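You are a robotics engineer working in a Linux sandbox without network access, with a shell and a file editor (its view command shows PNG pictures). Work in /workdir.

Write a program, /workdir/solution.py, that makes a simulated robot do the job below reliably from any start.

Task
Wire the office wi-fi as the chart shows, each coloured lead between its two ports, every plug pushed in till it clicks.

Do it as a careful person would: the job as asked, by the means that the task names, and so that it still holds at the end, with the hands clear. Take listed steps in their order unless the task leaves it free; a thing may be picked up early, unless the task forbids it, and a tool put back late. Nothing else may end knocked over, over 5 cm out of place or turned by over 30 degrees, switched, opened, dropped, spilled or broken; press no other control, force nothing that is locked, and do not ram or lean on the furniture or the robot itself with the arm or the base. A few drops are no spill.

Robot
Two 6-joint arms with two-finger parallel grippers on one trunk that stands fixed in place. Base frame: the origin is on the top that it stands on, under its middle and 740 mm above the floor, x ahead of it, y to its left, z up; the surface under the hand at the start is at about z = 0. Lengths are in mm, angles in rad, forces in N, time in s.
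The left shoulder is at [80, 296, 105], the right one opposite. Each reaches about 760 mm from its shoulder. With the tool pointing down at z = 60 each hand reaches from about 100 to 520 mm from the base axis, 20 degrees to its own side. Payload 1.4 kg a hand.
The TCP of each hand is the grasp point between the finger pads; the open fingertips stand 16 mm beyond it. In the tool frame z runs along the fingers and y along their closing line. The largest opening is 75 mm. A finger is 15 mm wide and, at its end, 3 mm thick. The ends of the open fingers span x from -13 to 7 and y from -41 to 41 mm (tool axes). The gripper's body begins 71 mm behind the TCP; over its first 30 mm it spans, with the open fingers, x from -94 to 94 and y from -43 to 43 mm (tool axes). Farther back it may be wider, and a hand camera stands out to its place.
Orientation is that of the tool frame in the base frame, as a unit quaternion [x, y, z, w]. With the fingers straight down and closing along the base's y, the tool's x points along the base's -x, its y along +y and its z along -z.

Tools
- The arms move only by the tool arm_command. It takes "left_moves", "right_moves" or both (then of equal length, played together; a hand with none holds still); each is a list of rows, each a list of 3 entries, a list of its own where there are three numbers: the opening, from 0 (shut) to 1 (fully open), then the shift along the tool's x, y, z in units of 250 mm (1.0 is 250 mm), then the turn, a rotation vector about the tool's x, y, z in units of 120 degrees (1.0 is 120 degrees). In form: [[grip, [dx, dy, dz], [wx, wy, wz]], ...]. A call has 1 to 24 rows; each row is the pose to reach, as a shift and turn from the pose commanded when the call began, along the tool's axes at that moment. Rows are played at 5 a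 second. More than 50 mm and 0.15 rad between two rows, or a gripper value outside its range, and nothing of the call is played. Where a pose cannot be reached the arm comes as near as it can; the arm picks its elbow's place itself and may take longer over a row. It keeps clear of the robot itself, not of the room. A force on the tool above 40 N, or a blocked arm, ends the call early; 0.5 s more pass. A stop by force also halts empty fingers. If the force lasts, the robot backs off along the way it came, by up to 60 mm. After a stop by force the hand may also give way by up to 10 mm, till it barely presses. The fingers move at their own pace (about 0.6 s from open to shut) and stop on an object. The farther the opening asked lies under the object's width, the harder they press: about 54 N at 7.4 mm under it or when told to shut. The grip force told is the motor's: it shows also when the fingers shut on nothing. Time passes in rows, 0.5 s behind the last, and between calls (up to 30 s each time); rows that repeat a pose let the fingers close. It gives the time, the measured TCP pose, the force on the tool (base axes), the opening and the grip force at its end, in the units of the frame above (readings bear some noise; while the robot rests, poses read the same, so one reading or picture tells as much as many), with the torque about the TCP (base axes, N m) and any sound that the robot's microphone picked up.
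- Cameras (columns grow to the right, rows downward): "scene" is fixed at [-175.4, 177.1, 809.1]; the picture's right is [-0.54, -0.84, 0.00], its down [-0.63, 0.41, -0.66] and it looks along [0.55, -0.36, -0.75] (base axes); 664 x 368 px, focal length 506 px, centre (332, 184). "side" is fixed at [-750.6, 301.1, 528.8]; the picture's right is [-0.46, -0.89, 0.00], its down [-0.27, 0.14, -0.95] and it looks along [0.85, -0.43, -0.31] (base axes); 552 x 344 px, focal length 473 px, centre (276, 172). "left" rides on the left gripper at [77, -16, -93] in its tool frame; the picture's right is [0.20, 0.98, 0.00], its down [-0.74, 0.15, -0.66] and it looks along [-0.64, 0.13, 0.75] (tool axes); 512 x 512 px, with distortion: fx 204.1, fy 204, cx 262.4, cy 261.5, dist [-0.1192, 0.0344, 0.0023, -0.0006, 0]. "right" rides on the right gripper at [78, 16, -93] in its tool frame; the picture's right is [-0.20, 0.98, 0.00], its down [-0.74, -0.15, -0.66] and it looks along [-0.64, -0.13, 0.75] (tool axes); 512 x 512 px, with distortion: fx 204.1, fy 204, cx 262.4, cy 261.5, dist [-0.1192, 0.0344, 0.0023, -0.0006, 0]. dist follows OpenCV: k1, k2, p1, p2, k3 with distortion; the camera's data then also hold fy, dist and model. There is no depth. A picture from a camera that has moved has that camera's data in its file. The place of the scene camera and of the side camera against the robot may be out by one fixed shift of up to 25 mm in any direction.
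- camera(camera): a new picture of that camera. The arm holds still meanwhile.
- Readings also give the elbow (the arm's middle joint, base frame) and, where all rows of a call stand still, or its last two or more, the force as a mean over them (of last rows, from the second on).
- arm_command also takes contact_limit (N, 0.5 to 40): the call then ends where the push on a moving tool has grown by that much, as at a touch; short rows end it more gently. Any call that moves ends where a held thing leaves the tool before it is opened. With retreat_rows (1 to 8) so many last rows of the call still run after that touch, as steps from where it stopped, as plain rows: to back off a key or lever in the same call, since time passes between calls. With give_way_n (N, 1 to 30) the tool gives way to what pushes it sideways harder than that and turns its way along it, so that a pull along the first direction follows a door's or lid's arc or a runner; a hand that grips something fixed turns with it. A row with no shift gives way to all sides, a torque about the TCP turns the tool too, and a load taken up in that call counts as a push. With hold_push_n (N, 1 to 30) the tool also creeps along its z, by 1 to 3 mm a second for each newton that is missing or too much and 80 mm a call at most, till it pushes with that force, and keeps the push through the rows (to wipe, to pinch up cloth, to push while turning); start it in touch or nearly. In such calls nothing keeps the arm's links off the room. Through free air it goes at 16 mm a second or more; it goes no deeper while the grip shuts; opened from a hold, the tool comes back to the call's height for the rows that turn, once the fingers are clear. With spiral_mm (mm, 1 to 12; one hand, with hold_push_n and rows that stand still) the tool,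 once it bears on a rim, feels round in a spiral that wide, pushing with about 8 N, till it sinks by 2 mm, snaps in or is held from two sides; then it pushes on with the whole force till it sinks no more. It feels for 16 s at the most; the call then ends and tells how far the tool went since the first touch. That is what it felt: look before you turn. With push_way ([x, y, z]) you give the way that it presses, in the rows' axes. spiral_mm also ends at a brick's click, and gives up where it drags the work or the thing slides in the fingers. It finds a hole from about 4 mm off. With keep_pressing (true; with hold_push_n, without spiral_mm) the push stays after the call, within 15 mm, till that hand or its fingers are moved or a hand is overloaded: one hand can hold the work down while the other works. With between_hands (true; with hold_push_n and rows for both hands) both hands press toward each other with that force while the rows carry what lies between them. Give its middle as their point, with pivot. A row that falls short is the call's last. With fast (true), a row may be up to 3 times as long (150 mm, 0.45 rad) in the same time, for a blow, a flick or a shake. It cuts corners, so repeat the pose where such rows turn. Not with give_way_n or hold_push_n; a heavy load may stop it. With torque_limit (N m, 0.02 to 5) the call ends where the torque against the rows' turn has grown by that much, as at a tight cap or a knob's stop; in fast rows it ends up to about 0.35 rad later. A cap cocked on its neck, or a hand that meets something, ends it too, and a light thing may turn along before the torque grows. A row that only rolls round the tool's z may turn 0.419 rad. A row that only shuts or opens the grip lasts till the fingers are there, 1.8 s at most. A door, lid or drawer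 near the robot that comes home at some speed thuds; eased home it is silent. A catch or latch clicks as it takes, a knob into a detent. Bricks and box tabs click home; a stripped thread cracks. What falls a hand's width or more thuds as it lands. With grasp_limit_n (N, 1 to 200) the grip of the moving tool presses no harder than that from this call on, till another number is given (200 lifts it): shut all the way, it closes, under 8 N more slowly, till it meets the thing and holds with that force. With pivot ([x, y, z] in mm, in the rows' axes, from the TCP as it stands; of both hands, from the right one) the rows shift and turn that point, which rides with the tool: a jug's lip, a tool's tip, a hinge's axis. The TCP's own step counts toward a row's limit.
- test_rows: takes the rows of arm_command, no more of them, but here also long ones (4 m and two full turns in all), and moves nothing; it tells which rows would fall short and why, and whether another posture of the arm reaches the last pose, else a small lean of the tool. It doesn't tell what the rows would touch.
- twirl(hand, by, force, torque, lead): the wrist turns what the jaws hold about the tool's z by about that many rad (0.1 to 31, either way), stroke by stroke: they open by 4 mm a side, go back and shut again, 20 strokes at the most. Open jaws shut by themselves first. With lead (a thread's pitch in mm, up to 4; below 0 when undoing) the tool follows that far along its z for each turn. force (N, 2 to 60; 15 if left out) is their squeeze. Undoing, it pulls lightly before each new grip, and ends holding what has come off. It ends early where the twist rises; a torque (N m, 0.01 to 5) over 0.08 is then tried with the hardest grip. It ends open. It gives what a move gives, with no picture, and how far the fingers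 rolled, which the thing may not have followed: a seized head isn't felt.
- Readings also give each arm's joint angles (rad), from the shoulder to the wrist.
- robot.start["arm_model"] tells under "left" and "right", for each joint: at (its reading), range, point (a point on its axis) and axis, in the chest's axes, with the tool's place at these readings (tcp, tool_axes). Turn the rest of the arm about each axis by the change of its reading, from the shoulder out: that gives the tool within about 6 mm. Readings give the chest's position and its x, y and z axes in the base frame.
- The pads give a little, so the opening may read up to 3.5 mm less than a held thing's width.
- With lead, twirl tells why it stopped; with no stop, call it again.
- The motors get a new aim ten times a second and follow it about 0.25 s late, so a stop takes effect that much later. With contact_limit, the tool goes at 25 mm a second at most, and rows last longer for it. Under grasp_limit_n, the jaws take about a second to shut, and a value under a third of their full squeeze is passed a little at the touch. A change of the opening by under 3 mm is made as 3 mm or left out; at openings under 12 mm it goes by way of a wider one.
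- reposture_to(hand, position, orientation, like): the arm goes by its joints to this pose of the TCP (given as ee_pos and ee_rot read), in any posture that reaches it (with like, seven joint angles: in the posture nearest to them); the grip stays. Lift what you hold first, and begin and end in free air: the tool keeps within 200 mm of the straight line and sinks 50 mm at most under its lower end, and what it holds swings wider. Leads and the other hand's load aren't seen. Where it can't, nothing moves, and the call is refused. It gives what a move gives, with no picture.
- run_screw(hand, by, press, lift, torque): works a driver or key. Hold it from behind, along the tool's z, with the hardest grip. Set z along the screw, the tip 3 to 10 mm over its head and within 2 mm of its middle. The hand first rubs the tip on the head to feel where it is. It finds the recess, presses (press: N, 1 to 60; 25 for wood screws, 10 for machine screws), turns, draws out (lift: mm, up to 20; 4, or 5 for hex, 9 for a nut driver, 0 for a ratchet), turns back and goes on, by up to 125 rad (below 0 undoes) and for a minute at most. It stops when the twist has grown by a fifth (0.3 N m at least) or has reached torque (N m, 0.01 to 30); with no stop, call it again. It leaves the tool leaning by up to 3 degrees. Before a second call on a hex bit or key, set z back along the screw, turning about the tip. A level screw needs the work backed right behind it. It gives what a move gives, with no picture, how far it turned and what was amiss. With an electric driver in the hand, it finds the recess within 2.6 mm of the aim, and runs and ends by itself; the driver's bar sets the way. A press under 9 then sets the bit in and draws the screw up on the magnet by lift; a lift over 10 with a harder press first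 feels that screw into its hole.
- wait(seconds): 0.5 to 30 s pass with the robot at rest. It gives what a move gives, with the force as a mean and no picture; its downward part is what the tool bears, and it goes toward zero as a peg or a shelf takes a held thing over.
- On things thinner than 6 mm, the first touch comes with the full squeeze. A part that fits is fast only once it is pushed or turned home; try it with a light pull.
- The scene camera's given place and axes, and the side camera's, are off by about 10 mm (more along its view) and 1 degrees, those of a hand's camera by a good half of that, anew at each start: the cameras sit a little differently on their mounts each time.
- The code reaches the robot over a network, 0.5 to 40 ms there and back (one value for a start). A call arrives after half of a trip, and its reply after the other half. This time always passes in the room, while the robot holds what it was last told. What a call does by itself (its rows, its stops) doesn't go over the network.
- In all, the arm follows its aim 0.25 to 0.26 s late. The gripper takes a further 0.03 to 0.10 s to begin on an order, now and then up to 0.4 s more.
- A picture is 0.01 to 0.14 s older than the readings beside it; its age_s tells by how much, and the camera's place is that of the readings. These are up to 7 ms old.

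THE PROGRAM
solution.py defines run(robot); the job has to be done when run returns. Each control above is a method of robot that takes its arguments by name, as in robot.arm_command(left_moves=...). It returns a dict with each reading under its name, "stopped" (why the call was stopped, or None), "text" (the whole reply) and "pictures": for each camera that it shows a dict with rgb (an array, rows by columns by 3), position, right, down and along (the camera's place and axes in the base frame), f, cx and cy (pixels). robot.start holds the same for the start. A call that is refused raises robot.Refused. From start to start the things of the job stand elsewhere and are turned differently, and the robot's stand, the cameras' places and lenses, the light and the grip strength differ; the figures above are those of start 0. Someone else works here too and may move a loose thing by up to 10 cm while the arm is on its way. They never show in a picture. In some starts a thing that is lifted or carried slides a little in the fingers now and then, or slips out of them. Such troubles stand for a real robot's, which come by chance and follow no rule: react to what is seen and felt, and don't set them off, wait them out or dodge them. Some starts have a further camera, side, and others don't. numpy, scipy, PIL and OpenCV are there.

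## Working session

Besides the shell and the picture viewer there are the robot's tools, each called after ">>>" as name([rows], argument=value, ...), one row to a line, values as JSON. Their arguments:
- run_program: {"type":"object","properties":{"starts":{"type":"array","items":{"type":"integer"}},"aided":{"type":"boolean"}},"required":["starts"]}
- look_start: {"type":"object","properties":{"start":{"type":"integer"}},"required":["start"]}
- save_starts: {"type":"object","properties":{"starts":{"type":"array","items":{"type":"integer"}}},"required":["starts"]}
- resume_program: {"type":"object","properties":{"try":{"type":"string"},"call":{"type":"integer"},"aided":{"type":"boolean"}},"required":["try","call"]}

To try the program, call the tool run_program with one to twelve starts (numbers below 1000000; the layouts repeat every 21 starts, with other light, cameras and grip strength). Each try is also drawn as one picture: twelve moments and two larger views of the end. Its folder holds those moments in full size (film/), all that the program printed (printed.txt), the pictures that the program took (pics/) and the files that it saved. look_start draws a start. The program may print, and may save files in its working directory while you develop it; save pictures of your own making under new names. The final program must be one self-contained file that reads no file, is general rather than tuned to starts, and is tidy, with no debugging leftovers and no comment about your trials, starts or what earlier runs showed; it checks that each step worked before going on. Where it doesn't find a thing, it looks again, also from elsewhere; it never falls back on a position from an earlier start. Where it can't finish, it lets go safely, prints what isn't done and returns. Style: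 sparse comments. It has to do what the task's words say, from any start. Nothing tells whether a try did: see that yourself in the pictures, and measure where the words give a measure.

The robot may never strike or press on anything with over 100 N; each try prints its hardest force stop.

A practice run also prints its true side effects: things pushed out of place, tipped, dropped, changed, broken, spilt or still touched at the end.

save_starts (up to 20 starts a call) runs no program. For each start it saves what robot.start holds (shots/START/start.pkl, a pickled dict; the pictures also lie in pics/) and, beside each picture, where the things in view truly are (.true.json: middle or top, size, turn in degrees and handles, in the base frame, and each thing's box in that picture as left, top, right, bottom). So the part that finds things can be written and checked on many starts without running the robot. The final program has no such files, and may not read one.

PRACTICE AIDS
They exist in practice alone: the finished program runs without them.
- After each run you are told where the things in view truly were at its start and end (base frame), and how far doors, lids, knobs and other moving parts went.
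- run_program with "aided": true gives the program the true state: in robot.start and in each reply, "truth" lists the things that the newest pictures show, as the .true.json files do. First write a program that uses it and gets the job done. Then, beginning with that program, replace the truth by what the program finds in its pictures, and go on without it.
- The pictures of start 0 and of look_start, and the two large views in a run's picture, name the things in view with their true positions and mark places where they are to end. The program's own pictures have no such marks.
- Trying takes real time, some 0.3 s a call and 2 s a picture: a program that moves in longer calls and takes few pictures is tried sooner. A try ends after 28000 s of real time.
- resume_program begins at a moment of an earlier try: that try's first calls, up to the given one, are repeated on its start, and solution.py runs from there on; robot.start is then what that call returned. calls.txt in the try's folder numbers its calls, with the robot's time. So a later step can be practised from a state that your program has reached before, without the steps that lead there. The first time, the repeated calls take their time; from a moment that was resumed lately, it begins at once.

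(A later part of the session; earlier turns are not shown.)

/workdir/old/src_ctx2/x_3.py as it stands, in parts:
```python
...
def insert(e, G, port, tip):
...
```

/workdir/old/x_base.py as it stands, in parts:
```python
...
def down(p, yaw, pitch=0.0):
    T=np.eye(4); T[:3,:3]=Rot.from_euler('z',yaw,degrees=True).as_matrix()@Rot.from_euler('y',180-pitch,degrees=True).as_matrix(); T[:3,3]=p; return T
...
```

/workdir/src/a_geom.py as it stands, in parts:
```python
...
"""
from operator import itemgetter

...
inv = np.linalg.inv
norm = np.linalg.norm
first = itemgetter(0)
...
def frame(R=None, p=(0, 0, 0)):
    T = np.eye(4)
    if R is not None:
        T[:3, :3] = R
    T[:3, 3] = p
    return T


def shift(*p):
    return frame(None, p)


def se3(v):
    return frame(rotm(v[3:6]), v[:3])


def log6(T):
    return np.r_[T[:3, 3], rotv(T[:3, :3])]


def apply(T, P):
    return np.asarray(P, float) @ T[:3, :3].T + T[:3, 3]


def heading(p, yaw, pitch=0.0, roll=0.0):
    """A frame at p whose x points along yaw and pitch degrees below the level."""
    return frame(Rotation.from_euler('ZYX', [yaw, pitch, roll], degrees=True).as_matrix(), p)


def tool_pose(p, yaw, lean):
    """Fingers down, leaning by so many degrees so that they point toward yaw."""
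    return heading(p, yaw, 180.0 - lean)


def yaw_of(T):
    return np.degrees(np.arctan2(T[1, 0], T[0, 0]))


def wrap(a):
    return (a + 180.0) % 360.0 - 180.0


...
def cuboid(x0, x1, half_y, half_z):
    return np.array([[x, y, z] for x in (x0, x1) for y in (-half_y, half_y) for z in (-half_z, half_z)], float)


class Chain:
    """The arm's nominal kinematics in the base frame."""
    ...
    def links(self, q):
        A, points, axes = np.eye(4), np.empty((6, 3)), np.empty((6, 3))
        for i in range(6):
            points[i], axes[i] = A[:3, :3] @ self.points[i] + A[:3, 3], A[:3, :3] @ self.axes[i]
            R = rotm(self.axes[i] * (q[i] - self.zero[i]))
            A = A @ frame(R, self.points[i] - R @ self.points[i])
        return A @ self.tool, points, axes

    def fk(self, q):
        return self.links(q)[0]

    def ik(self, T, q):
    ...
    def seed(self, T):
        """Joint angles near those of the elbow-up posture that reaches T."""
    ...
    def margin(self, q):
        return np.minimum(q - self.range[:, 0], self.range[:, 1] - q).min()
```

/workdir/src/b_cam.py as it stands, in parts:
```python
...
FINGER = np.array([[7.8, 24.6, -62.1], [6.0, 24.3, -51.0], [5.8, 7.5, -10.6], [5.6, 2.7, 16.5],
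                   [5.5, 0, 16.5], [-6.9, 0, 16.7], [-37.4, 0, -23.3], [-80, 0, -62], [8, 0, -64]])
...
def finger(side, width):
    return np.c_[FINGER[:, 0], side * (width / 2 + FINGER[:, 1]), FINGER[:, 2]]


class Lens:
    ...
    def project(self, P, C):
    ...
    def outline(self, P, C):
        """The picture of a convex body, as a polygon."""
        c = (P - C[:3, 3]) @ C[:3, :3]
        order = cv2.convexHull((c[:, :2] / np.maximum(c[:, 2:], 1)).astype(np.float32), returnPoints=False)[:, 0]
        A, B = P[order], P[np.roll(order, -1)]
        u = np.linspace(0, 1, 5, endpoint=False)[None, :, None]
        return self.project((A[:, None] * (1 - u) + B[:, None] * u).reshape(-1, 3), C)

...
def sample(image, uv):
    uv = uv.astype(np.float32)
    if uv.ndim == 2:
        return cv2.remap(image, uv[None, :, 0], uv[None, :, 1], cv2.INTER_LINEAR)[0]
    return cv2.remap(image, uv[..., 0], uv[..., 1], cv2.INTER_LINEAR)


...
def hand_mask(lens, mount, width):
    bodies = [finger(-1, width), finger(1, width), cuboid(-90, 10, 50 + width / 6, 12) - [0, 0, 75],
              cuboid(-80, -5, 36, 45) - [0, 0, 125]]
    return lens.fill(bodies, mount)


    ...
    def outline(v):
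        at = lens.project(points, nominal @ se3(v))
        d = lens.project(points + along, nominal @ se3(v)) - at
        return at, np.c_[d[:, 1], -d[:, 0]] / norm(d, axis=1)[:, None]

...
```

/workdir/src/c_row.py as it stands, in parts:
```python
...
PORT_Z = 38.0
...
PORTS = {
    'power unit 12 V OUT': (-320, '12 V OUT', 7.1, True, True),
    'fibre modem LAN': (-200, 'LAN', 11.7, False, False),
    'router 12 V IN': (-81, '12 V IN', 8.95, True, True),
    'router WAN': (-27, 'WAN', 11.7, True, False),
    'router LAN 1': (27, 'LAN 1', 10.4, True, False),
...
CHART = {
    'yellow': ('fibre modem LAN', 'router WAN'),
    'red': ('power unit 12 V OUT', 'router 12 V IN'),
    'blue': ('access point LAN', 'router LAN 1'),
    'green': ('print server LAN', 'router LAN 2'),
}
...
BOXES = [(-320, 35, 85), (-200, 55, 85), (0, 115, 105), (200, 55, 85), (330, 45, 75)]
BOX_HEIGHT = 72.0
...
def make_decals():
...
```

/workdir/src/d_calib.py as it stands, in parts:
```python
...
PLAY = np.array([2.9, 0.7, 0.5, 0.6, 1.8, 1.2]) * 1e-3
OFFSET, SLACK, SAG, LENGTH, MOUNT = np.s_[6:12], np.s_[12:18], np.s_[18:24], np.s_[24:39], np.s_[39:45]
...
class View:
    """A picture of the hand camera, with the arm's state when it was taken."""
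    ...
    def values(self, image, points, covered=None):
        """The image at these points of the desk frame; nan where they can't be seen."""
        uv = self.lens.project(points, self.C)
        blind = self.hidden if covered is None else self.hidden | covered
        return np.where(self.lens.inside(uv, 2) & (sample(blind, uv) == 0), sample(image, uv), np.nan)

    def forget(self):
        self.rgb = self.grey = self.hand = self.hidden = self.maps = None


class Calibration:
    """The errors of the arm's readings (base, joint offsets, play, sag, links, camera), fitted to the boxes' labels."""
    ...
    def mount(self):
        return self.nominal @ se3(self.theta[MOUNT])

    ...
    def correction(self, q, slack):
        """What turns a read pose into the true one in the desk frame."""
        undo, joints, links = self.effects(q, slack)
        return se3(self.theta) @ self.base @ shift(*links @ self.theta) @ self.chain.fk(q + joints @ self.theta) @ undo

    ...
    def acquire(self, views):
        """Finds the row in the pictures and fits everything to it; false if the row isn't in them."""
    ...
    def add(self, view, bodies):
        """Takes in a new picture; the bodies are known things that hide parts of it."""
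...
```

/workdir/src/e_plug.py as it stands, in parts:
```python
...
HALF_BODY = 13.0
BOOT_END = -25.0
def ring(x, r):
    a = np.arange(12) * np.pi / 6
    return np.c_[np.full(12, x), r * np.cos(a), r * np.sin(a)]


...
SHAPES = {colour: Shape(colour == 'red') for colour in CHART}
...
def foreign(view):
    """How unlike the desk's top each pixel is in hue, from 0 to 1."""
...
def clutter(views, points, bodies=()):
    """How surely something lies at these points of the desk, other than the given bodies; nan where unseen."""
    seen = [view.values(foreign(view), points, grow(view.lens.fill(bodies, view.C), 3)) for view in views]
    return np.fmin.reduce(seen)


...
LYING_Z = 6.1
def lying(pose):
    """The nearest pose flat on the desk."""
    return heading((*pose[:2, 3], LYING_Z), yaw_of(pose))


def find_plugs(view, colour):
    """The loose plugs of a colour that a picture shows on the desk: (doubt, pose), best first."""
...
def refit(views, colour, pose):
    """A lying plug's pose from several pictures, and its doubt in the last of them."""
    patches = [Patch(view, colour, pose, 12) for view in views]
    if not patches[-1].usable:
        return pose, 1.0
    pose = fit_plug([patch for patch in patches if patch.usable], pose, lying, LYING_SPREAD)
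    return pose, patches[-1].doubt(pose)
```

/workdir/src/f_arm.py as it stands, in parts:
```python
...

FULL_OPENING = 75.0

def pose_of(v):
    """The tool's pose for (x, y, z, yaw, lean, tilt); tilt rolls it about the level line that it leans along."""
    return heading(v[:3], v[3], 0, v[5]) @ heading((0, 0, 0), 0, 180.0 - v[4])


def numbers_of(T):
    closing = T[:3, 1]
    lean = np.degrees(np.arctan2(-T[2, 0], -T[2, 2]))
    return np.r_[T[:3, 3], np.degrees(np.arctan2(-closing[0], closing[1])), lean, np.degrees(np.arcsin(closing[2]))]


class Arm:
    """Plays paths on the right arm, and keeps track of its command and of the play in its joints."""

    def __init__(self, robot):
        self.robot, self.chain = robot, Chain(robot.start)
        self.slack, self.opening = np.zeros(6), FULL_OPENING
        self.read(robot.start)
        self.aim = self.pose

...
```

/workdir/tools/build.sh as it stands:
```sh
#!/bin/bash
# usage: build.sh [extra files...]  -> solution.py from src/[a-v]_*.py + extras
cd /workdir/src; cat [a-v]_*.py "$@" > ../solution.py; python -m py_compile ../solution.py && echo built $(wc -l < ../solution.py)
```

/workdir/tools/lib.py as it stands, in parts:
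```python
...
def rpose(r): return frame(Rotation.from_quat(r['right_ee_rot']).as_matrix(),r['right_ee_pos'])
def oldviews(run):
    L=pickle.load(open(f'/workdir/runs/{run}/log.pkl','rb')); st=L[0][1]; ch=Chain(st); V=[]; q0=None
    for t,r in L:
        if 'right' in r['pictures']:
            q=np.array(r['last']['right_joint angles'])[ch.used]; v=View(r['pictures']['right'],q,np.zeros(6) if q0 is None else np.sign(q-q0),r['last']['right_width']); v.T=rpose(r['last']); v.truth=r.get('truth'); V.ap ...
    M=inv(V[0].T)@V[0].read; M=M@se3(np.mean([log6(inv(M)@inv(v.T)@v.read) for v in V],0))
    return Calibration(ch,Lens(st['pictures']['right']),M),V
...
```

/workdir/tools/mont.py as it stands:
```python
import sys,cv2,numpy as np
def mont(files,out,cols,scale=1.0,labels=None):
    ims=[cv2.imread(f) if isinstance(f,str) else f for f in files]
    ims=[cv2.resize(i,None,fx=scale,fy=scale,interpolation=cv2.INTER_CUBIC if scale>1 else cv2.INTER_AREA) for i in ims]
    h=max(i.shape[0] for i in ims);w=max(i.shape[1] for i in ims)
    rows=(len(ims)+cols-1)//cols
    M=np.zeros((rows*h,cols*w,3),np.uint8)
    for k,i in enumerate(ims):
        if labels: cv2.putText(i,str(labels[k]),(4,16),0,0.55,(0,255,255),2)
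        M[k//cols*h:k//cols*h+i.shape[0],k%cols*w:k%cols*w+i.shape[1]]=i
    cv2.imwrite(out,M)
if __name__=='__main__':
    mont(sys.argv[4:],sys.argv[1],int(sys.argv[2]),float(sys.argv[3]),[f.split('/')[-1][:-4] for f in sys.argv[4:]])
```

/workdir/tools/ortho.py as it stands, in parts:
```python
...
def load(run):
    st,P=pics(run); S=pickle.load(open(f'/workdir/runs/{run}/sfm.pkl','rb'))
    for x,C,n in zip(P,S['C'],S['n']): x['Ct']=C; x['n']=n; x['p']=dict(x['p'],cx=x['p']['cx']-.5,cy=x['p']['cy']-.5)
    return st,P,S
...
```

```bash
cd /workdir; python - <<'E'
p='src/f_arm.py'; s=open(p).read()
s=s[:s.index('class Arm:')]+'''class Setback(Exception):
    """A step that didn't work out."""


class Arm:
    """Plays paths on the right arm, and keeps track of its command and of the play in its joints."""

    def __init__(self, robot):
        self.robot, self.chain, self.lens = robot, Chain(robot.start), Lens(robot.start['pictures']['right'])
        self.slack, self.opening, self.heard = np.zeros(6), FULL_OPENING, ''
        self.read(robot.start)
        self.aim = self.pose

    def read(self, reply):
        self.pose = frame(Rotation.from_quat(reply['right_ee_rot']).as_matrix(), reply['right_ee_pos'])
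        self.q = np.array(reply['right_joint angles'])[self.chain.used]
        self.width = reply['right_width']

    def play(self, path, opening=None):
        """Moves through poses as the arm reads them; true if it got to the end."""
        self.opening, self.heard = self.opening if opening is None else opening, ''
        for begin in range(0, len(path), 24):
            part = path[begin:begin + 24]
            steps = [log6(inv(self.aim) @ T) for T in part]
            rows = [[self.opening / FULL_OPENING, (d[:3] / 250).tolist(), (d[3:] / np.radians(120)).tolist()] for d in steps]
            try:
                reply = self.robot.arm_command(right_moves=rows)
            except self.robot.Refused as refusal:
                raise Setback(f'a move was refused: {refusal}')
            before = self.q
            self.read(reply)
            self.heard += ' '.join(line for line in reply['text'].splitlines() if 'heard' in line)
            arrived = not reply['stopped'] and 'out of reach' not in reply['text']
            earlier = self.chain.ik(part[-3], self.q) if arrived and len(part) > 3 else None
            for q in [self.q] if earlier is None else [earlier, self.q]:
                self.slack = np.clip(self.slack + (q - before) / (2 * PLAY + 0.001), -1, 1)
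                before = q
            self.aim = part[-1] if arrived else self.pose
            if not arrived:
                return False
        return True

    def rows(self, poses, step=40.0):
        """A path through these poses in steps that the arm takes."""
        path = [self.aim]
        for T in poses:
            start, d = path[-1], log6(inv(path[-1]) @ T)
            n = int(np.ceil(max(norm(d[:3]) / step, norm(d[3:]) / 0.14, 1e-3)))
            path += [start @ se3(d * k / n) for k in range(1, n + 1)]
        return path[1:]

    def joint_line(self, a, b, step):
        marks = [self.chain.fk(a + (b - a) * u) for u in np.linspace(0, 1, 6)]
        steps = [log6(inv(A) @ B) for A, B in zip(marks, marks[1:])]
        n = int(np.ceil(5 * max(max(norm(d[:3]) / step, norm(d[3:]) / 0.135) for d in steps) - 0.01))
        return [a + (b - a) * k / n for k in range(1, n + 1)]

    def aimed_joints(self):
        q = self.chain.ik(self.aim, self.q)
        return self.q if q is None else q

    def picture(self):
        return View(self.lens, self.robot.camera(camera='right')['pictures']['right'], self.q, self.slack, self.width)


# Where the arm looks for the row of boxes: x, y, z, yaw and lean in the base frame.
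SURVEY = [(445, -346, 150, 45, 35), (325, -311, 160, 20, 15), (304, -191, 130, 70, 35), (212, -184, 160, 45, 10), (184, -71, 140, 40, 35)]


def survey(arm):
    """Looks along the desk until the row of boxes is found; the calibration, or None."""
    def go(v):
        T = tool_pose(v[:3], *v[3:])
        q = arm.chain.ik(T, arm.chain.seed(T))
        if q is not None:
            arm.play(arm.rows(map(arm.chain.fk, arm.joint_line(arm.aimed_joints(), q, 40)), 48))

    go((330, -300, 170, 10, 20))
    for change in ((0, 0, 0, 0, 0), (-25, -25, 0, 10, 5), (10, 10, 25, -12, 0)):
        views, mounts = [], []
        for v in SURVEY:
            go(np.add(v, change))
            views.append(arm.picture())
            mounts.append(inv(arm.pose) @ views[-1].read)
        nominal = mounts[0] @ se3(np.mean([log6(inv(mounts[0]) @ M) for M in mounts], 0))
        calibration = Calibration(arm.chain, arm.lens, nominal)
        if calibration.acquire(views):
            return calibration
        go((270, -240, 190, 40, 15))
    return None


# ---------------------------------------------------------------- moving over the desk

# Balls (x, y, z, radius) round the gripper's body, the wrist and the camera, in the tool frame.
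HAND_BALLS = np.array([(x, y, -86, 17) for x in (-78, -42, -6) for y in (-28, 0, 28)]
                      + [(-44, 0, -125, 40), (-44, 0, -170, 40), (25, 10, -112, 18), (55, 14, -112, 18), (77, 16, -93, 19)], float)
# Upright cylinders (x, y, radius, top) in the base frame: the mast's foot and the arm's own.
POSTS = np.array([(0, 0, 50, 42), (0, 0, 40, 70), (0, 0, 27, 100), (-10, 0, 24, 140), (-30, 0, 28, 200), (60, -300, 60, 160)], float)
ANTENNAS, CHART_STAND = (140, 40, 0, 260, 100, 165), (-330, 110, 0, 330, 400, 340)
JOINT_GIVE = 1 / np.array([80, 80, 80, 10, 10, 10])
CENTRED = np.zeros(6)


class Hand:
    """Moves the hand in the desk frame, clear of what stands there."""

    def __init__(self, arm, calibration):
        self.arm, self.chain, self.calibration = arm, arm.chain, calibration
        self.blocks = [(x - half, 0, 0, x + half, depth, BOX_HEIGHT) for x, half, depth in BOXES] + [ANTENNAS, CHART_STAND]
        self.load, self.residue = np.zeros((0, 3)), np.zeros(3)

    @property
    def pose(self):
        return shift(*self.residue) @ self.calibration.correction(self.arm.q, self.arm.slack) @ self.arm.pose

    @property
    def base(self):
        return se3(self.calibration.theta) @ self.calibration.base

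    def azimuth(self, p):
        d = np.asarray(p)[..., :2] - apply(self.base, self.chain.points[0])[:2]
        return np.degrees(np.arctan2(d[..., 1], d[..., 0]))

    def place(self, q):
        return shift(*self.residue) @ self.calibration.correction(q, CENTRED) @ self.chain.fk(q)

    def solve(self, T, margin=0.05):
        """The joint angles that bring the tool to T, or None."""
        q = self.chain.seed(inv(self.base) @ T)
        for allowance in (0.15, 0.0):
            q = self.chain.ik(self.chain.fk(q) @ inv(self.place(q)) @ T, q)
            if q is None or self.chain.margin(q) < margin - allowance:
                return None
        return q

    def needed(self, T):
        q = self.solve(T, -0.02)
        if q is None:
            raise Setback('a pose is out of reach')
        return q

    def post_clearance(self, T):
        P = apply(inv(self.base) @ T, HAND_BALLS[:, :3])[:, None]
        out = np.stack([norm(P[..., :2] - POSTS[:, :2], axis=2) - POSTS[:, 2], P[..., 2] - POSTS[:, 3]])
        return (norm(np.maximum(out, 0), axis=0) + np.minimum(out.max(0), 0) - HAND_BALLS[:, 3:]).min()

    def clearance(self, T, opening):
        fingers = np.vstack([finger(side, opening)[[0, 2, 3, 5, 6]] for side in (-1, 1)])
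        fingers = np.vstack([fingers, (fingers[[3, 8]] + fingers[[4, 9]]) / 2, self.load])
        P = apply(T, np.vstack([HAND_BALLS[:, :3], fingers]))
        radius, blocks = np.r_[HAND_BALLS[:, 3], np.zeros(len(fingers))], np.array(self.blocks, float)
        out = np.maximum(blocks[:, :3] - P[:, None], P[:, None] - blocks[:, 3:])
        gaps = (norm(np.maximum(out, 0), axis=2) + np.minimum(out.max(2), 0)).min(1) - radius
        return min(gaps.min(), (P[:, 2] - radius)[radius > 0].min(), self.post_clearance(T))

    def fits(self, T, opening, room, margin=0.05):
        return self.clearance(T, opening) >= room and self.solve(T, margin) is not None

    def raised(self, q, height):
        T = self.place(q)
        if T[2, 3] > height - 2:
            return q
        up = self.solve(shift(0, 0, height - T[2, 3]) @ T, min(0.02, self.chain.margin(q) - 0.01))
        if up is not None:
            return up
        M, points, axes = self.chain.links(q)
        return q + np.eye(6)[1] * (height - T[2, 3]) / np.cross(axes[1], M[:3, 3] - points[1])[2]

    def routes(self, start, goal, floor, step):
        middle = (self.place(start)[:3, 3] + self.place(goal)[:3, 3]) / 2
        for height in floor + np.array([0, 25, 55, 95]):
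            a, b = self.raised(start, height), self.raised(goal, height)
            via = self.solve(tool_pose((np.clip(middle[0], -170, 170), -100, height + 5), 80, 25))
            for knots in [[a, b]] + [[a, via, b]] * (via is not None):
                across = [q for u, v in zip(knots, knots[1:]) for q in self.arm.joint_line(u, v, step)]
                if all(self.place(q)[2, 3] > floor - 12 for q in across):
                    yield self.arm.joint_line(start, a, 20) + across + self.arm.joint_line(b, goal, 20)

    def travel(self, T, opening=None, floor=70):
        """Goes to T, at least `floor` high on the way."""
        start, goal = self.arm.aimed_joints(), self.needed(T)
        widths = {self.arm.width, self.arm.opening if opening is None else opening}

        def room(q):
            return min(self.clearance(self.place(q), width) for width in widths)

        wanted, step, tried = min(12, room(start), room(goal)) - 2, 25 if len(self.load) else 40, []
        for path in self.routes(start, goal, floor, step):
            tried.append((min(map(room, path), default=wanted) - wanted, path))
            if tried[-1][0] >= 0:
                break
        spare, path = max(tried, key=first, default=(-99, None))
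        note('  travel', numbers_of(T), 'routes', len(tried), 'wanted', round(wanted, 1), 'spare', round(spare, 1))  #D
        if spare < -6:
            raise Setback('no free way')
        self.residue = np.zeros(3)
        if not self.arm.play(self.arm.rows(map(self.chain.fk, path or [goal]), 48), opening):
            raise Setback('the arm was stopped on its way')

    def move(self, *poses, step=12.0, opening=None):
        """Goes through the poses in straight lines."""
        if not self.arm.play(self.arm.rows([self.chain.fk(self.needed(T)) for T in poses], step), opening):
            raise Setback('the arm was stopped')

    def reach(self, T, *before):
        """Goes to T and makes up for what the joints' friction holds back."""
        self.move(*before, T, step=8)
        for _ in range(2):
            miss = self.pose[:3, 3] - T[:3, 3]
            if norm(miss) < 1.3:
                break
            self.arm.aim = self.arm.pose
            self.move(T)

    def grip(self, opening):
        self.arm.play([self.arm.aim] * 2, opening)

    def pushing(self, T, point, force):
        """The command that keeps the tool at T while it pushes with this force at that point."""
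        q = self.needed(T)
        M, points, axes = self.chain.links(q)
        back = M @ inv(T)
        torque = np.cross(axes, apply(back, point) - points) @ (back[:3, :3] @ force) / 1000
        return self.chain.fk(q + torque * (JOINT_GIVE + self.calibration.theta[SAG]))

    def look(self, bodies):
        view = self.arm.picture()
        self.calibration.add(view, bodies)
        self.residue = self.residue + 0.8 * (view.tool[:3, 3] - self.pose[:3, 3])
        return view
'''
open(p,'w').write(s)
E
cat > src/g_grip.py <<'E'


# ---------------------------------------------------------------- choosing grips and places

TIP_HEIGHT = 1.7
HOVER = shift(0, 0, 32)
PORT_LEANS = (33, 38, 29)


def seat(port, tilt=0.0):
    """The pose of a plug that is home in this port."""
    return heading((PORTS[port][0], -HALF_BODY, PORT_Z), 90, 0, tilt)


def grip_pose(station, turn, lean, aside=0.0):
    """The tool in a lying plug's frame, with its fingertips just over the desk at that place along the plug."""
    G = tool_pose((0, 0, 0), turn, lean)
    tips = apply(G, FINGER[4:6])
    return shift(station - tips[:, 0].mean(), aside - tips[:, 1].mean(), TIP_HEIGHT - LYING_Z - tips[:, 2].min()) @ G


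def plan_seat(hand, port, G):
    """The plug's seat; a round plug is rolled as far as it takes to keep the hand off the mast."""
    options = []
    for tilt in (0, 15, 25, 35, 45) if PORTS[port][4] else (0,):
        S = seat(port, tilt)
        poses = [S @ shift(-back, 0, up) @ G for back, up in ((0, 0), (32, 0), (8, 30))]
        if all(hand.solve(T, 0.03) is not None for T in poses):
            options.append((min(10, *map(hand.post_clearance, poses)), S))
    return max(options, key=first, default=(None, None))[1]


class Grip:
    """A way to take a lying plug; with a direct one it can be plugged in without being put down."""

    def __init__(self, station, turn, lean, opening, aside, direct):
        self.station, self.turn, self.lean, self.opening, self.aside, self.direct = station, turn, lean, opening, aside, direct
        self.pose = grip_pose(station, turn, lean, aside)

    def footprint(self):
        """Points of the desk, in the plug's frame, that the fingers come down on or sweep over."""
        x, y = np.meshgrid(np.arange(-12, 9, 2.0), np.arange(3, self.opening / 2 + 5.1, 1.5))
        points = np.c_[x.ravel(), y.ravel(), np.full(x.size, 3 - LYING_Z)]
        return apply(heading((self.station, self.aside, 0), self.turn), np.vstack([points, points * [1, -1, 1]]))


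def grip_options(leans):
    """Grips by their cost: the square one on the body first, then those that only serve to lay the plug elsewhere."""
    jaws = [(28, 0, 0.0), (22, 0, 0.04), (22, 2, 0.08), (22, -2, 0.08), (18.5, 0, 0.12)]
    options = [(cost + abs(turn) / 60 + 0.02 * k, Grip(0, turn, lean, opening + abs(turn) / 4, aside, True))
               for k, lean in enumerate(leans) for turn in (0, -8, 8) for opening, aside, cost in jaws]
    for station, effort in ((0, 0.4), (-19, 0.55), (19, 0.6), (-36, 0.75)):
        for turn, lean in ((180, -15), (180, 0), (180, 20), (0, 0), (0, -15), (0, 20), (0, 35)):
            options += [(effort + cost + abs(lean + 15) / 1000, Grip(station, turn, lean, opening, aside, False)) for opening, aside, cost in jaws]
    return options


def outline_bodies(colour, P):
    shape = SHAPES[colour]
    return [apply(P, part) for part in (shape.body, shape.boot, shape.nose)]


def choose_grip(hand, views, colour, P, leans, luck):
    """The cheapest grip that is in reach, with its cost; what lies where the fingers go adds to that."""
    x, y = np.meshgrid(np.arange(-56, 37.0), np.arange(-32, 33.0))
    own = outline_bodies(colour, P) + [apply(P, np.vstack([ring(BOOT_END, 2), ring(-48, 2)]))]
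    around = np.nan_to_num(clutter(views, apply(lying(P), np.dstack([x, y, 3 - LYING_Z + 0 * x])), own)).astype(np.float32)
    options = [(cost + 4 * sample(around, grip.footprint()[:, :2] + [56, 32]).mean() + luck(grip), grip) for cost, grip in grip_options(leans)]
    verdicts = {}
    for cost, grip in sorted(options, key=first):
        key = grip.station, grip.turn, grip.lean
        if key not in verdicts:
            T = P @ grip.pose
            verdicts[key] = hand.fits(T, grip.opening, 4) and hand.fits(HOVER @ T, grip.opening, 4, 0.03)
        if verdicts[key]:
            return cost, grip
    return np.inf, None


def choose_spot(hand, views, colour, P, G, lean, leash):
    """A free place to lay a held plug so that the direct grip reaches it, near the way that its cord lies."""
    res, corner = 2.5, P[:2, 3] - 200
    x, y = np.meshgrid(*(corner[:, None] + np.arange(0, 400, res)))
    points = np.dstack([x, y, 3 + 0 * x])
    taken = np.nan_to_num(clutter(views, points), nan=0.1)
    local = apply(inv(lying(P)), points)
    taken[(local[..., 0] > -60) & (local[..., 0] < 30) & (np.abs(local[..., 1]) < 13)] = 0
    taken[(y > -22) | (y < -300) | (np.abs(x - 30) > 330)] = 1
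    taken = cv2.GaussianBlur(taken.astype(np.float32), (0, 0), 9 / res)

    dx, dy, swing = (a.ravel() for a in np.meshgrid(np.arange(-120, 121, 15), np.arange(-120, 121, 15), np.arange(-84, 85, 12)))
    spots = P[:2, 3] + np.c_[dx, dy]
    yaws = hand.azimuth(spots) + swing
    ahead = np.c_[np.cos(np.radians(yaws)), np.sin(np.radians(yaws))]
    covered = sum(weight * sample(taken, (spots + ahead * d - corner) / res) for d, weight in ((28, 0.7), (12, 1), (0, 1.5), (-15, 1), (-35, 0.3)))
    pull = spots - 55 * ahead - apply(P, (-55, 0, 0))[:2]
    costs = (2 * covered + norm(pull, axis=1) / 150 + np.maximum(-pull @ P[:2, 0], 0) / 300
             + np.abs(wrap(yaws - yaw_of(P))) / 200 + np.maximum(np.abs(swing) - 48, 0) / 60)
    costs[(np.abs(wrap(swing + numbers_of(G)[3])) > 140) | ~leash(spots)] = np.inf
    direct = grip_pose(0, 0, lean)
    for k in np.argsort(costs)[:250]:
        Q = heading((*spots[k], LYING_Z), yaws[k])
        if (np.isfinite(costs[k]) and hand.fits(Q @ G, 26, 10) and hand.fits(HOVER @ Q @ G, 26, 10, 0.03)
                and hand.fits(Q @ direct, 28, 10, 0.15) and hand.fits(HOVER @ Q @ direct, 28, 10, 0.1)):
            note('  spot', spots[k], 'yaw', round(yaws[k]), 'swing', swing[k], 'cost', round(costs[k], 2), 'covered', round(float(covered[k]), 2))  #D
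            return Q
    return None


def viewpoints(hand, spot):
    """Poses from which the camera looks down on a spot of the desk, best first."""
    azimuth, options = hand.azimuth(spot), []
    for yaw in azimuth + np.arange(-75, 76, 15):
        for lean in (10, 20, 32):
            for z in (75, 95, 120):
                for before in (50, 85, 125):
                    T = tool_pose((0, 0, z), yaw, lean)
                    foot = apply(T, hand.calibration.mount[:3, 3])[:2] + before * heading((0, 0, 0), yaw)[:2, 0]
                    cost = abs(wrap(yaw - 90)) / 120 + abs(wrap(yaw - azimuth)) / 200 + lean / 60 + z / 90 + before / 70
                    options.append((cost, shift(*(spot - foot), 0) @ T))
    return (T for _, T in sorted(options, key=first) if hand.fits(T, VIEWING_OPENING, 12))
E
cat > src/h_job.py <<'E'


# ---------------------------------------------------------------- plugging in

# Where the tip feels for the socket in turn: sideways and upward from where it is thought to be.
SEARCH = [(0, 0), (0, 0), (0, 1.5), (0, -1.5), (1.2, 0), (-1.2, 0), (0, 3), (0, -3)]


def circles(n, r0, r1):
    a = np.arange(n) * np.pi / 3
    return np.linspace(r0, r1, n)[:, None] * np.c_[np.cos(a), np.sin(a)]


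class Insertion:
    """Brings a held plug home in a port. Depths count from the box's face to the plug's tip."""

    def __init__(self, hand, colour, S, G):
        self.hand, self.arm, self.S, self.G, self.tip = hand, hand.arm, S, G, SHAPES[colour].tip
        self.mouth, self.home = apply(S, (HALF_BODY, 0, 0)), self.tip - HALF_BODY

    def tool(self, depth, offset=(0, 0), swing=(0, 0)):
        plug = heading(self.mouth + [offset[0], depth, offset[1]], *swing) @ frame(self.S[:3, :3]) @ shift(-self.tip, 0, 0)
        return plug @ self.G

    def command(self, depth, force, offset=(0, 0), swing=(0, 0)):
        point = self.mouth + [0, depth, 0]
        return self.hand.pushing(self.tool(depth, offset, swing), point, np.array([0, force, 0.0]))

    def where(self):
        return apply(self.hand.pose @ inv(self.G), (self.tip, 0, 0)) - self.mouth

    def play(self, commands, step=45.0):
        arrived = self.arm.play(self.arm.rows(commands, step))
        note('      tip', self.where(), 'ang', Rotation.from_matrix((inv(self.S) @ self.hand.pose @ inv(self.G))[:3, :3]).as_euler('ZYX', degrees=True))  #D
        if self.arm.width < 8:
            raise Setback('the plug slipped out')
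        return arrived

    def stand_off(self):
        """Stops just before the socket; shrinking circles centre the joints in their friction."""
        self.play([self.command(-5, 0, c) for c in circles(13, 3, 0)], 10)
        self.arm.aim = self.arm.pose

    def feel(self, offset):
        """Circles on the face with a light push, then goes on; true if the tip went in."""
        path = [self.command(0, 1.5, offset + c) for c in circles(18, 2.8, 0.5)]
        path += [self.command(1.5 * k, 1.5 + 0.7 * k, offset + c) for k, c in enumerate(circles(5, 0.8, 0))]
        self.play(path, 16)
        return self.where()[1] > 2.8

    def press(self, force):
        """One firm push; true if it clicked."""
        forces = np.r_[np.linspace(4, force, 6)[1:], force, force, force, np.linspace(force, 0.5, 6)[1:], 0.5]
        self.play([self.command(self.home - 1, f) for f in forces])
        return 'snap' in self.arm.heard or 'click' in self.arm.heard

    def rock(self):
        self.play([self.command(self.home - 3, 6, swing=np.array([c[0], 0]), offset=(0, 0)) for c in circles(13, 5, 0)])

    def back_out(self):
        self.play([self.command(depth, force) for depth, force in ((4, -1), (0, -3), (-6, -1), (-14, 0), (-14, 0))])


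# ---------------------------------------------------------------- the job

SWEEP = [np.array([x, y]) for x in (-260, -120, 20, 160, 300) for y in (-90, -210)]


class Job:
    def __init__(self, arm, calibration):
        self.arm, self.hand = arm, Hand(arm, calibration)
        self.fixed_blocks = list(self.hand.blocks)
        self.seated, self.fresh = {}, list(calibration.views)
        self.spots = {colour: [] for colour in CHART}
        self.troubles = dict.fromkeys(CHART, 0)
        self.held = self.follow = None
        self.random = np.random.default_rng(0)
        for colour in CHART:
            for _, P in sorted((found for view in self.fresh for found in find_plugs(view, colour)), key=first):
                if all(norm(P[:2, 3] - spot) > 15 for spot in self.spots[colour]):
                    self.spots[colour].append(P[:2, 3])
        note('spots', self.spots)  #D
        self.things_moved()

    def things_moved(self):
        for view in self.fresh:
            view.forget()
        self.fresh = []

    def set_seated(self, port, entry):
        self.seated.pop(port, None)
        if entry is not None:
            self.seated[port] = entry
        xs = [PORTS[name][0] for name in self.seated]
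        self.hand.blocks = self.fixed_blocks + [(x - 9, -45, 0, x + 9, 0, PORT_Z + 8) for x in xs]

    def hold(self, colour, G):
        self.held = None if G is None else (colour, G)
        self.hand.load = np.zeros((0, 3)) if G is None else apply(inv(G), cuboid(BOOT_END, SHAPES[colour].tip, 6, 5))

    def look(self):
        plugs = list(self.seated.values())
        if self.held:
            plugs.append((self.held[0], self.hand.pose @ inv(self.held[1])))
        view = self.hand.look([body for colour, P in plugs for body in outline_bodies(colour, P)])
        keep(view, self)  #D
        self.fresh.append(view)
        if len(self.fresh) > 4:
            self.fresh.pop(0).forget()
        return view

    def look_at(self, spot):
        for T in islice(viewpoints(self.hand, spot), 0, 12, 4):
            try:
                self.hand.travel(T, VIEWING_OPENING)
                return self.look()
            except Setback as setback:
                note('  viewpoint:', setback)  #D
                continue
        return None

    def locate(self, colour):
        """The lead's loose plugs, seen from close above."""
        middle = np.array([np.mean([PORTS[port][0] for port in CHART[colour]]), -100])
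        known = self.spots[colour]
        if len(known) > 1 and norm(known[0] - known[1]) < 70:
            known = [(known[0] + known[1]) / 2] + known[2:]
        queue = known + sorted(SWEEP, key=lambda spot: norm(spot - middle))
        for _ in range(len(queue) + 4):
            if not queue:
                break
            spot = queue.pop(0)
            view = self.look_at(spot)
            found = find_plugs(view, colour) if view else []
            note('  found', colour, 'near', spot, [np.r_[doubt, P[:3, 3], yaw_of(P)] for doubt, P in found])  #D
            close = [P for _, P in found if norm(P[:2, 3] - spot) < 65]
            if close:
                self.spots[colour] = [P[:2, 3] for _, P in found] + [s for s in self.spots[colour] if norm(s - spot) > 90][:2]
                return close
            queue[:0] = [P[:2, 3] for _, P in found[:1]]
        raise Setback('no loose plug found')

    def open_ports(self, colour):
        return [port for port in CHART[colour] if port not in self.seated]

    def port_leans(self, port):
        return [lean for lean in PORT_LEANS if plan_seat(self.hand, port, grip_pose(0, 0, lean)) is not None] or [38]

    def choose(self, colour):
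        """Which plug to take, how, and for which port; side by side, they keep their sides."""
        plugs, ports = self.locate(colour), self.open_ports(colour)
        pairs = [(0.0, P, ports[0]) for P in plugs]
        if len(plugs) == len(ports) == 2:
            leftward = plugs[0][:2, 1] + plugs[1][:2, 1]
            plugs.sort(key=lambda P: (P[:2, 3] @ leftward) * np.sign(PORTS[ports[0]][0]), reverse=True)
            pairs = [(0.0, plugs[1], ports[0]), (0.15, plugs[0], ports[1])]
        doubts = min(self.troubles[colour], 4)

        def luck(grip):
            return doubts * (0.1 * self.random.random() + 0.04 * grip.direct)

        options = []
        for extra, P, port in pairs:
            cost, grip = choose_grip(self.hand, self.fresh, colour, P, self.port_leans(port), luck)
            note('  option', P[:3, 3], round(yaw_of(P)), port, round(float(cost), 2), grip and vars(grip) | {'pose': 0})  #D
            options.append((cost + extra, P, grip, port))
        cost, P, grip, port = min(options, key=first)
        if grip is None:
            raise Setback('the plug lies out of reach')
        return P, grip, port

    def take(self, colour, P, grip):
        """Picks the plug up; true if it sits in the fingers as a port needs it."""
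        hand, shape = self.hand, SHAPES[colour]
        hand.travel(HOVER @ P @ grip.pose, grip.opening, 55)
        self.look()
        seen, doubt = refit(self.fresh[-2:], colour, P)
        yaw, pitch, _ = Rotation.from_matrix(seen[:3, :3]).as_euler('ZYX', degrees=True)
        note('  refit', seen[:3, 3], Rotation.from_matrix(seen[:3, :3]).as_euler('ZYX', degrees=True), 'doubt', round(float(doubt), 2))  #D
        if doubt > 0.3 or norm(seen[:2, 3] - P[:2, 3]) > 9:
            self.things_moved()
            raise Setback('the plug is not where it was seen')
        flat = abs(pitch) < 2.2 and seen[2, 3] < LYING_Z + 1.3
        P = lying(seen) if flat else heading(seen[:3, 3], yaw, pitch)
        T = P @ grip.pose
        T[2, 3] += max(TIP_HEIGHT - 0.5 - apply(T, FINGER[4:6])[:, 2].min(), 0)
        hand.reach(T, shift(0, 0, 18) @ T)
        hand.grip(0)
        G = numbers_of(inv(P) @ hand.pose)
        note('  gripped', G, 'asked', numbers_of(grip.pose), 'width', self.arm.width)  #D
        if self.arm.width < 1.5:
            raise Setback('the fingers shut on nothing')
        G[[1, 3, 5]] = 0, 180 * round(grip.turn / 180), 0
        self.hold(colour, pose_of(G))
        self.look()  #D
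        return P, grip.direct and abs(self.arm.width + 1.2 - 2 * shape.half_width) < 0.9

    def lay_elsewhere(self, P, port):
        hand, (colour, G) = self.hand, self.held
        anchors = [PORTS[name][0] for name in CHART[colour] if name in self.seated]
        span = abs(PORTS[CHART[colour][0]][0] - PORTS[CHART[colour][1]][0]) + 70

        def leash(spots):
            if not anchors:
                return np.ones(len(spots), bool)
            anchor = np.array([anchors[0], -50])
            return norm(spots - anchor, axis=1) < max(span, norm(P[:2, 3] - anchor))

        Q = choose_spot(hand, self.fresh, colour, P, G, self.port_leans(port)[0], leash)
        if Q is None:
            raise Setback('no free place for the plug')
        self.spots[colour].insert(0, Q[:2, 3])
        hand.travel(shift(0, 0, 15) @ Q @ G, floor=45)
        hand.reach(shift(0, 0, 0.5) @ Q @ G)
        self.let_go(HOVER @ Q @ G)

    def let_go(self, away):
        self.hand.grip(25)
        self.hold(None, None)
        self.things_moved()
        self.hand.move(away)

    def plug_in(self, port):
        hand, (colour, G) = self.hand, self.held
        S = plan_seat(hand, port, G)
        if S is None:
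            raise Setback('the port is out of reach')
        insertion = Insertion(hand, colour, S, G)
        hand.travel(insertion.tool(-22))
        for k, offset in enumerate(SEARCH):
            insertion.stand_off()
            if k % 2 == 0:
                self.look()
            if insertion.feel(np.array(offset)):
                break
        else:
            insertion.back_out()
            raise Setback('the socket was not found')
        note('  captured', colour, port, 'try', k)  #D
        for force in (24, 29, 33):
            if insertion.press(force):
                note('  SEATED', colour, port, force)  #D
                self.look()  #D
                self.let_go(S @ shift(-8, 0, 30) @ G)
                self.set_seated(port, (colour, S))
                return
            insertion.rock()
        insertion.back_out()
        raise Setback('the plug did not click')

    def recover(self):
        """Puts down what the fingers hold, and lifts the hand."""
        hand = self.hand
        if self.held and self.arm.width > 1.5:
            colour, G = self.held
            P = lying(hand.pose @ inv(G))
            if hand.pose[2, 3] > 30:
                P[1, 3] = min(P[1, 3], -85)
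                try:
                    self.lay_elsewhere(P, self.open_ports(colour)[0])
                    return
                except Setback:
                    hand.travel(shift(0, 0, 1) @ P @ G, floor=45)
            self.spots[colour].insert(0, P[:2, 3])
        self.let_go(hand.place(hand.raised(self.arm.aimed_joints(), 60)))

    def step(self, colour):
        """Plugs in one plug of the lead, or lays one ready for that."""
        try:
            P, grip, port = self.choose(colour)
            P, square = self.take(colour, P, grip)
            self.spots[colour] = [spot for spot in self.spots[colour] if norm(spot - P[:2, 3]) > 12]
            if square:
                self.plug_in(port)
            else:
                self.lay_elsewhere(P, port)
        except Setback as setback:
            note('SETBACK', colour, setback)  #D
            self.troubles[colour] += 1
            try:
                self.recover()
            except Setback as again:
                note('SETBACK in recovery', again)  #D
                self.hand.grip(25)
                self.hold(None, None)

    def work(self):
        for _ in range(ROUNDS):
            for colour in CHART:
                for _ in range(7):
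                    if self.open_ports(colour):
                        note('STEP', colour)  #D
                        self.step(colour)

    def park(self):
        self.hand.travel(tool_pose((20, -140, 150), 70, 15), FULL_OPENING)


ROUNDS = 1


def run(robot):
    robot = Spy(robot)  #D
    arm = Arm(robot)
    calibration = survey(arm)
    if calibration is None:
        print('Not done: the router was not found; no lead is plugged in.')
        return
    [keep(view, None) for view in calibration.views]  #D
    job = Job(arm, calibration)
    try:  #D
        job.work()
        job.park()
    finally:  #D
        save(job)  #D
    missing = [port for port in PORTS if port not in job.seated]
    print('Not done: ' + ', '.join(missing) if missing else 'All four leads are plugged in.')
E
sed -i 's/^from operator import itemgetter/from itertools import islice\nfrom operator import itemgetter/' src/a_geom.py
sed -i 's/^FULL_OPENING = 75.0/FULL_OPENING, VIEWING_OPENING = 75.0, 60.0/' src/f_arm.py
cat > src/z_dev.py <<'E'
import pickle, time, os
np.set_printoptions(suppress=True, precision=2, linewidth=250)
LOG, KEPT, NOTES = [], [], open('notes.txt', 'w')
def note(*a):
    print(f'[{len(LOG)}]', *a, file=NOTES, flush=True)
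def keep(view, job):
    d = {k: v for k, v in vars(view).items() if k not in ('lens', 'grey', 'maps', 'hand', 'hidden', 'rgb')}
    d['png'] = cv2.imencode('.png', view.rgb.astype(np.uint8))[1]; d['call'] = len(LOG)
    if job:
        d['hidden'] = np.packbits(view.hidden); d['held'] = job.held; d['mount'] = job.hand.calibration.mount; d['seated'] = dict(job.seated)
        d['base'] = job.hand.base; d['truth'] = LOG[-1][2].get('truth')
        note('    view', len(KEPT), 'marks', len(view.points), 'tool', numbers_of(view.tool), 'res', job.hand.residue)
    KEPT.append(d)
def save(job):
    cal = job.hand.calibration
    pickle.dump((LOG, cal.__dict__ | {'views': None, 'chain': cal.chain.__dict__, 'lens': None, 'decals': None}, KEPT, None), open('log.pkl', 'wb'))
    note('cpu', time.process_time())
class Spy:
    def __init__(s, robot):
        s.robot, s.start, s.Refused = robot, robot.start, robot.Refused
    def __getattr__(s, name):
        def call(**kw):
            r = getattr(s.robot, name)(**kw)
            LOG.append((name, kw, {k: r[k] for k in r if k != 'pictures'}))
            if name != 'camera':
                extra = [l[:150] for l in r['text'].split('\n') if l and not l.startswith(('left_', 'right_', 'chest', 'clock', 'right joints', 'left joints', 'stops so far'))]
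                note('       ', name[:3], len(kw.get('right_moves', [])), 't', r.get('clock'), 'w', r.get('right_width'), *extra)
            return r
        return call
E
mv src/x_*.py old/; tools/build.sh z_dev.py
```

```text
built 1478
```

```bash
cd /workdir; python - <<'E'
s=open('tools/lib.py').read()
s=s[:s.index('def oldviews')]+'''def note(*a):
    if VERBOSE: print(*a)
VERBOSE=False
def overlay(v,colour,pose,half=40,k=4,img=None,C=None,more=()):
    lens=v.lens; C=v.C if C is None else C
    S=SHAPES[colour]; c=lens.project(pose[:3,3],C); o=np.round(c).astype(int)-half
    im=(np.clip(v.rgb/200,0,1)**.7*255).astype(np.uint8) if img is None else np.dstack([np.uint8(img*255)]*3)
    im=np.pad(im,((200,200),(200,200),(0,0)))[max(o[1]+200,0):,max(o[0]+200,0):][:2*half,:2*half]
    im=cv2.resize(im,None,fx=k,fy=k,interpolation=cv2.INTER_CUBIC)[...,::-1].copy()
    for pose,col in [(pose,(255,0,255))][:more is not None]+[(m,(255,255,0)) for m in more or ()]:
        for P in (S.body,S.boot,S.nose): cv2.polylines(im,[np.int32(((lens.outline(apply(pose,P),C)-o+.5)*k-.5)*16)],True,col,1,cv2.LINE_AA,4)
    return im
def bright(v): return (np.clip(v.rgb/200,0,1)**.7*255).astype(np.uint8)[...,::-1].copy()
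class Views:
    def __init__(s,vs,lens,cal): s.vs,s.lens,s.cal=vs,lens,cal
    def __len__(s): return len(s.vs)
    def __getitem__(s,i):
        d=s.vs[i]; v=View.__new__(View); v.__dict__=dict(d); v.lens=s.lens; v.maps={}
        v.rgb=(cv2.imdecode(d['png'],1) if 'png' in d else d['rgb']).astype(np.float32); v.grey=v.rgb.mean(2)
        v.mount=d.get('mount',s.cal.mount); v.hand=hand_mask(s.lens,v.mount,v.width)
        v.hidden=np.unpackbits(d['hidden']).reshape(512,512) if 'hidden' in d else v.hand
        return v
def loadrun(run):
    import json,glob
    run=glob.glob(f'/workdir/runs/{run}')[0]
    LOG,cd,vs,extra=pickle.load(open(f'{run}/log.pkl','rb'))
    j=json.load(open(sorted(glob.glob(f'{run}/pics/*_right.json'))[0])); j['rgb']=np.zeros((512,512,3)); lens=Lens(j)
    cal=Calibration.__new__(Calibration); cal.__dict__=cd; ch=Chain.__new__(Chain); ch.__dict__=cd['chain']; cal.chain=ch; cal.lens=lens; cal.decals=make_decals()
    return LOG,cal,Views(vs,lens,cal)
def fakehand(cal):
    arm=Arm.__new__(Arm); arm.chain=cal.chain; arm.q=cal.chain.zero; arm.slack=np.zeros(6); arm.pose=arm.aim=cal.chain.fk(arm.q); arm.width=arm.opening=60
    return Hand(arm,cal)
def euler(T): return Rotation.from_matrix(T[:3,:3]).as_euler('ZYX',degrees=True)
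'''
open('tools/lib.py','w').write(s)
E
cd tools; cat > t5.py <<'E'
from lib import *
VERBOSE=True
LOG,cal,V=loadrun('008_start0'); hand=fakehand(cal)
for port in PORTS:
    t=time.time(); print(port,[(l,None if S is None else round(euler(S)[2]),None if S is None else round(hand.post_clearance(S@shift(-32,0,0)@grip_pose(0,0,l)),1)) for l in PORT_LEANS for S in [plan_seat(hand,port,grip_pose(0,0,l))]],round(time.time()-t,2))
print(numbers_of(grip_pose(0,0,33)),numbers_of(grip_pose(0,180,-15)))
for spot in SWEEP+[np.array([-130,-50]),np.array([100,-40])]:
    t=time.time(); print(spot,[numbers_of(T)[:5] for T in islice(viewpoints(hand,spot),1)],round(time.time()-t,2))
vs=[V[i] for i in range(5)]
for c in CHART:
    t=time.time(); F=sorted((f for v in vs for f in find_plugs(v,c)),key=first); print(c,[np.r_[d,P[:3,3],yaw_of(P)] for d,P in F],round(time.time()-t,2))
    t=time.time(); P=F[0][1]; cost,g=choose_grip(hand,vs,c,P,[33,38],lambda g:0); print(cost,vars(g)|{'pose':0},round(time.time()-t,2))
    t=time.time(); choose_spot(hand,vs,c,P,g.pose,33,lambda s:np.ones(len(s),bool)); print(round(time.time()-t,2))
mont([np.dstack([np.uint8(255*foreign(v))]*3) for v in vs[1:4]]+[bright(v) for v in vs[1:4]],'../view/m0.png',3,.8)
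E
python t5.py
```

```text
power unit 12 V OUT [(33, 45, np.float64(3.7)), (38, 45, np.float64(-6.2)), (29, 45, np.float64(11.6))] 0.13
fibre modem LAN [(33, 0, np.float64(79.4)), (38, 0, np.float64(75.2)), (29, 0, np.float64(82.1))] 0.02
router 12 V IN [(33, 0, np.float64(85.4)), (38, 0, np.float64(81.3)), (29, 0, np.float64(89.3))] 0.12
router WAN [(33, 0, np.float64(95.0)), (38, 0, np.float64(91.2)), (29, 0, np.float64(98.8))] 0.02
router LAN 1 [(33, 0, np.float64(119.5)), (38, 0, np.float64(116.0)), (29, 0, np.float64(122.8))] 0.02
router LAN 2 [(33, 0, np.float64(154.1)), (38, 0, np.float64(151.1)), (29, 0, np.float64(157.0))] 0.02
access point LAN [(33, 0, np.float64(249.4)), (38, 0, np.float64(247.2)), (29, 0, np.float64(251.5))] 0.02
print server LAN [(33, 0, np.float64(366.6)), (38, 0, np.float64(365.0)), (29, 0, np.float64(368.3))] 0.02
[-9.63  0.   12.43 -0.   33.    0.  ] [ -3.62   0.    13.52 180.   -15.     0.  ]
[-260  -90] [array([-241.63,  -46.22,   75.  ,   93.29,   10.  ])] 0.02
[-260 -210] [array([-244.72, -165.05,   75.  ,   97.27,   10.  ])] 0.02
[-120  -90] [array([-102.74,  -45.77,   75.  ,   94.72,   10.  ])] 0.02
[-120 -210] [array([-130.83, -163.78,   75.  ,  129.24,   10.  ])] 0.02
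[ 20 -90] [array([ 48.71, -52.19,  75.  ,  78.83,  10.  ])] 0.02
[  20 -210] [array([  40.13, -167.  ,   75.  ,   90.96,   10.  ])] 0.02
[160 -90] [array([192.29, -55.2 ,  75.  ,  73.19,  10.  ])] 0.02
[ 160 -210] [array([ 184.13, -169.11,   75.  ,   85.5 ,   10.  ])] 0.02
[300 -90] [array([353.09, -64.49,  75.  ,  46.39,  20.  ])] 0.11
[ 300 -210] [array([ 319.18, -166.57,   75.  ,   92.22,   10.  ])] 0.02
[-130  -50] [array([-113.78,   -5.38,  120.  ,   96.06,   10.  ])] 0.02
[100 -40] [array([133.72,  -6.58, 120.  ,  70.79,  10.  ])] 0.02
yellow [array([   0.  , -140.39,  -58.31,    5.65,   29.18]), array([   0.01, -140.98,  -58.44,    6.15,   30.55]), array([   0.01, -113.32,  -68.56,    6.74,   42.69]), array([   0.01, -112.73,  -69.04,    6.63,   44.18]), array([   0.06, -111.53,  -69.78,    8.78,   47.35]), array([   0.09, -139.99,  -59.17,    6.72,   38.24]), array([   0.15, -111.21,  -70.37,    9.18,   48.96])] 1.48
0.020079132 {'station': 0, 'turn': 0, 'lean': 33, 'opening': 28.0, 'aside': 0, 'direct': True, 'pose': 0} 0.04
0.02
red [array([   0.02,  -78.39, -158.72,    5.45,  -33.19]), array([   0.02, -100.42, -190.18,    7.1 ,  -36.86]), array([   0.03,  -80.33, -158.63,    3.8 ,  -36.69]), array([   0.04,  -76.62, -158.15,    2.99,  -39.51])] 0.56
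0.4 {'station': 0, 'turn': 180, 'lean': -15, 'opening': 28, 'aside': 0, 'direct': False, 'pose': 0} 0.04
0.03
blue [array([   0.01,   81.4 ,  -28.76,    2.56, -148.39]), array([   0.02,  102.12,  -64.08,    5.82, -143.07]), array([   0.02,  102.92,  -62.24,    4.03, -146.8 ]), array([   0.03,  102.28,  -62.89,    4.59, -145.86]), array([   0.03,   77.82,  -28.17,    2.49, -156.67]), array([   0.03,   80.15,  -32.67,    5.68, -142.84]), array([   0.04,  101.47,  -62.63,    5.35, -154.98]), array([   0.05,   79.1 ,  -33.41,    5.98, -146.32]), array([   0.05,   80.53,  -31.15,    4.01, -145.97])] 1.47
0.5151425 {'station': 0, 'turn': 180, 'lean': 20, 'opening': 28, 'aside': 0, 'direct': False, 'pose': 0} 0.03
0.2
green [array([  0.02,  -4.81, -68.34,   6.  , 153.48]), array([  0.02,  -6.29, -67.59,   5.19, 151.25]), array([  0.02,  -2.47, -67.16,   4.49, 143.92]), array([  0.02,  -5.01, -68.88,   6.99, 148.9 ]), array([   0.02,  -20.59, -101.1 ,    4.47,  143.99]), array([   0.02,  -22.84, -101.48,    5.83,  152.39]), array([   0.02,  -23.18, -102.58,    7.65,  148.75]), array([   0.02,  -22.57, -102.45,    6.93,  151.83]), array([  0.03,  -4.71, -68.04,   5.9 , 154.61])] 1.36
0.0 {'station': 0, 'turn': 0, 'lean': 33, 'opening': 28.0, 'aside': 0, 'direct': True, 'pose': 0} 0.03
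0.03
```

```bash
cd /workdir; python - <<'E'
p='src/g_grip.py'; s=open(p).read()
s=s.replace('''    """The plug's seat; a round plug is rolled as far as it takes to keep the hand off the mast."""''','''    """The room left to the hand, and the plug's seat; a round plug is rolled to keep the hand off the mast."""''')
s=s.replace("    return max(options, key=first, default=(None, None))[1]\n",'''    return max(options, key=first, default=(-np.inf, None))


def port_leans(hand, port):
    """The leans of a grip with which the hand gets to this port."""
    rooms = [plan_seat(hand, port, grip_pose(0, 0, lean))[0] for lean in PORT_LEANS]
    return [lean for lean, room in zip(PORT_LEANS, rooms) if room >= max(rooms) - 3]
''')
open(p,'w').write(s)
p='src/h_job.py'; s=open(p).read()
s=s.replace('''    def port_leans(self, port):
        return [lean for lean in PORT_LEANS if plan_seat(self.hand, port, grip_pose(0, 0, lean)) is not None] or [38]

''','').replace("self.port_leans(port)","port_leans(self.hand, port)").replace("S = plan_seat(hand, port, G)\n","S = plan_seat(hand, port, G)[1]\n")
open(p,'w').write(s)
E
tools/build.sh z_dev.py
```

```text
built 1481
```

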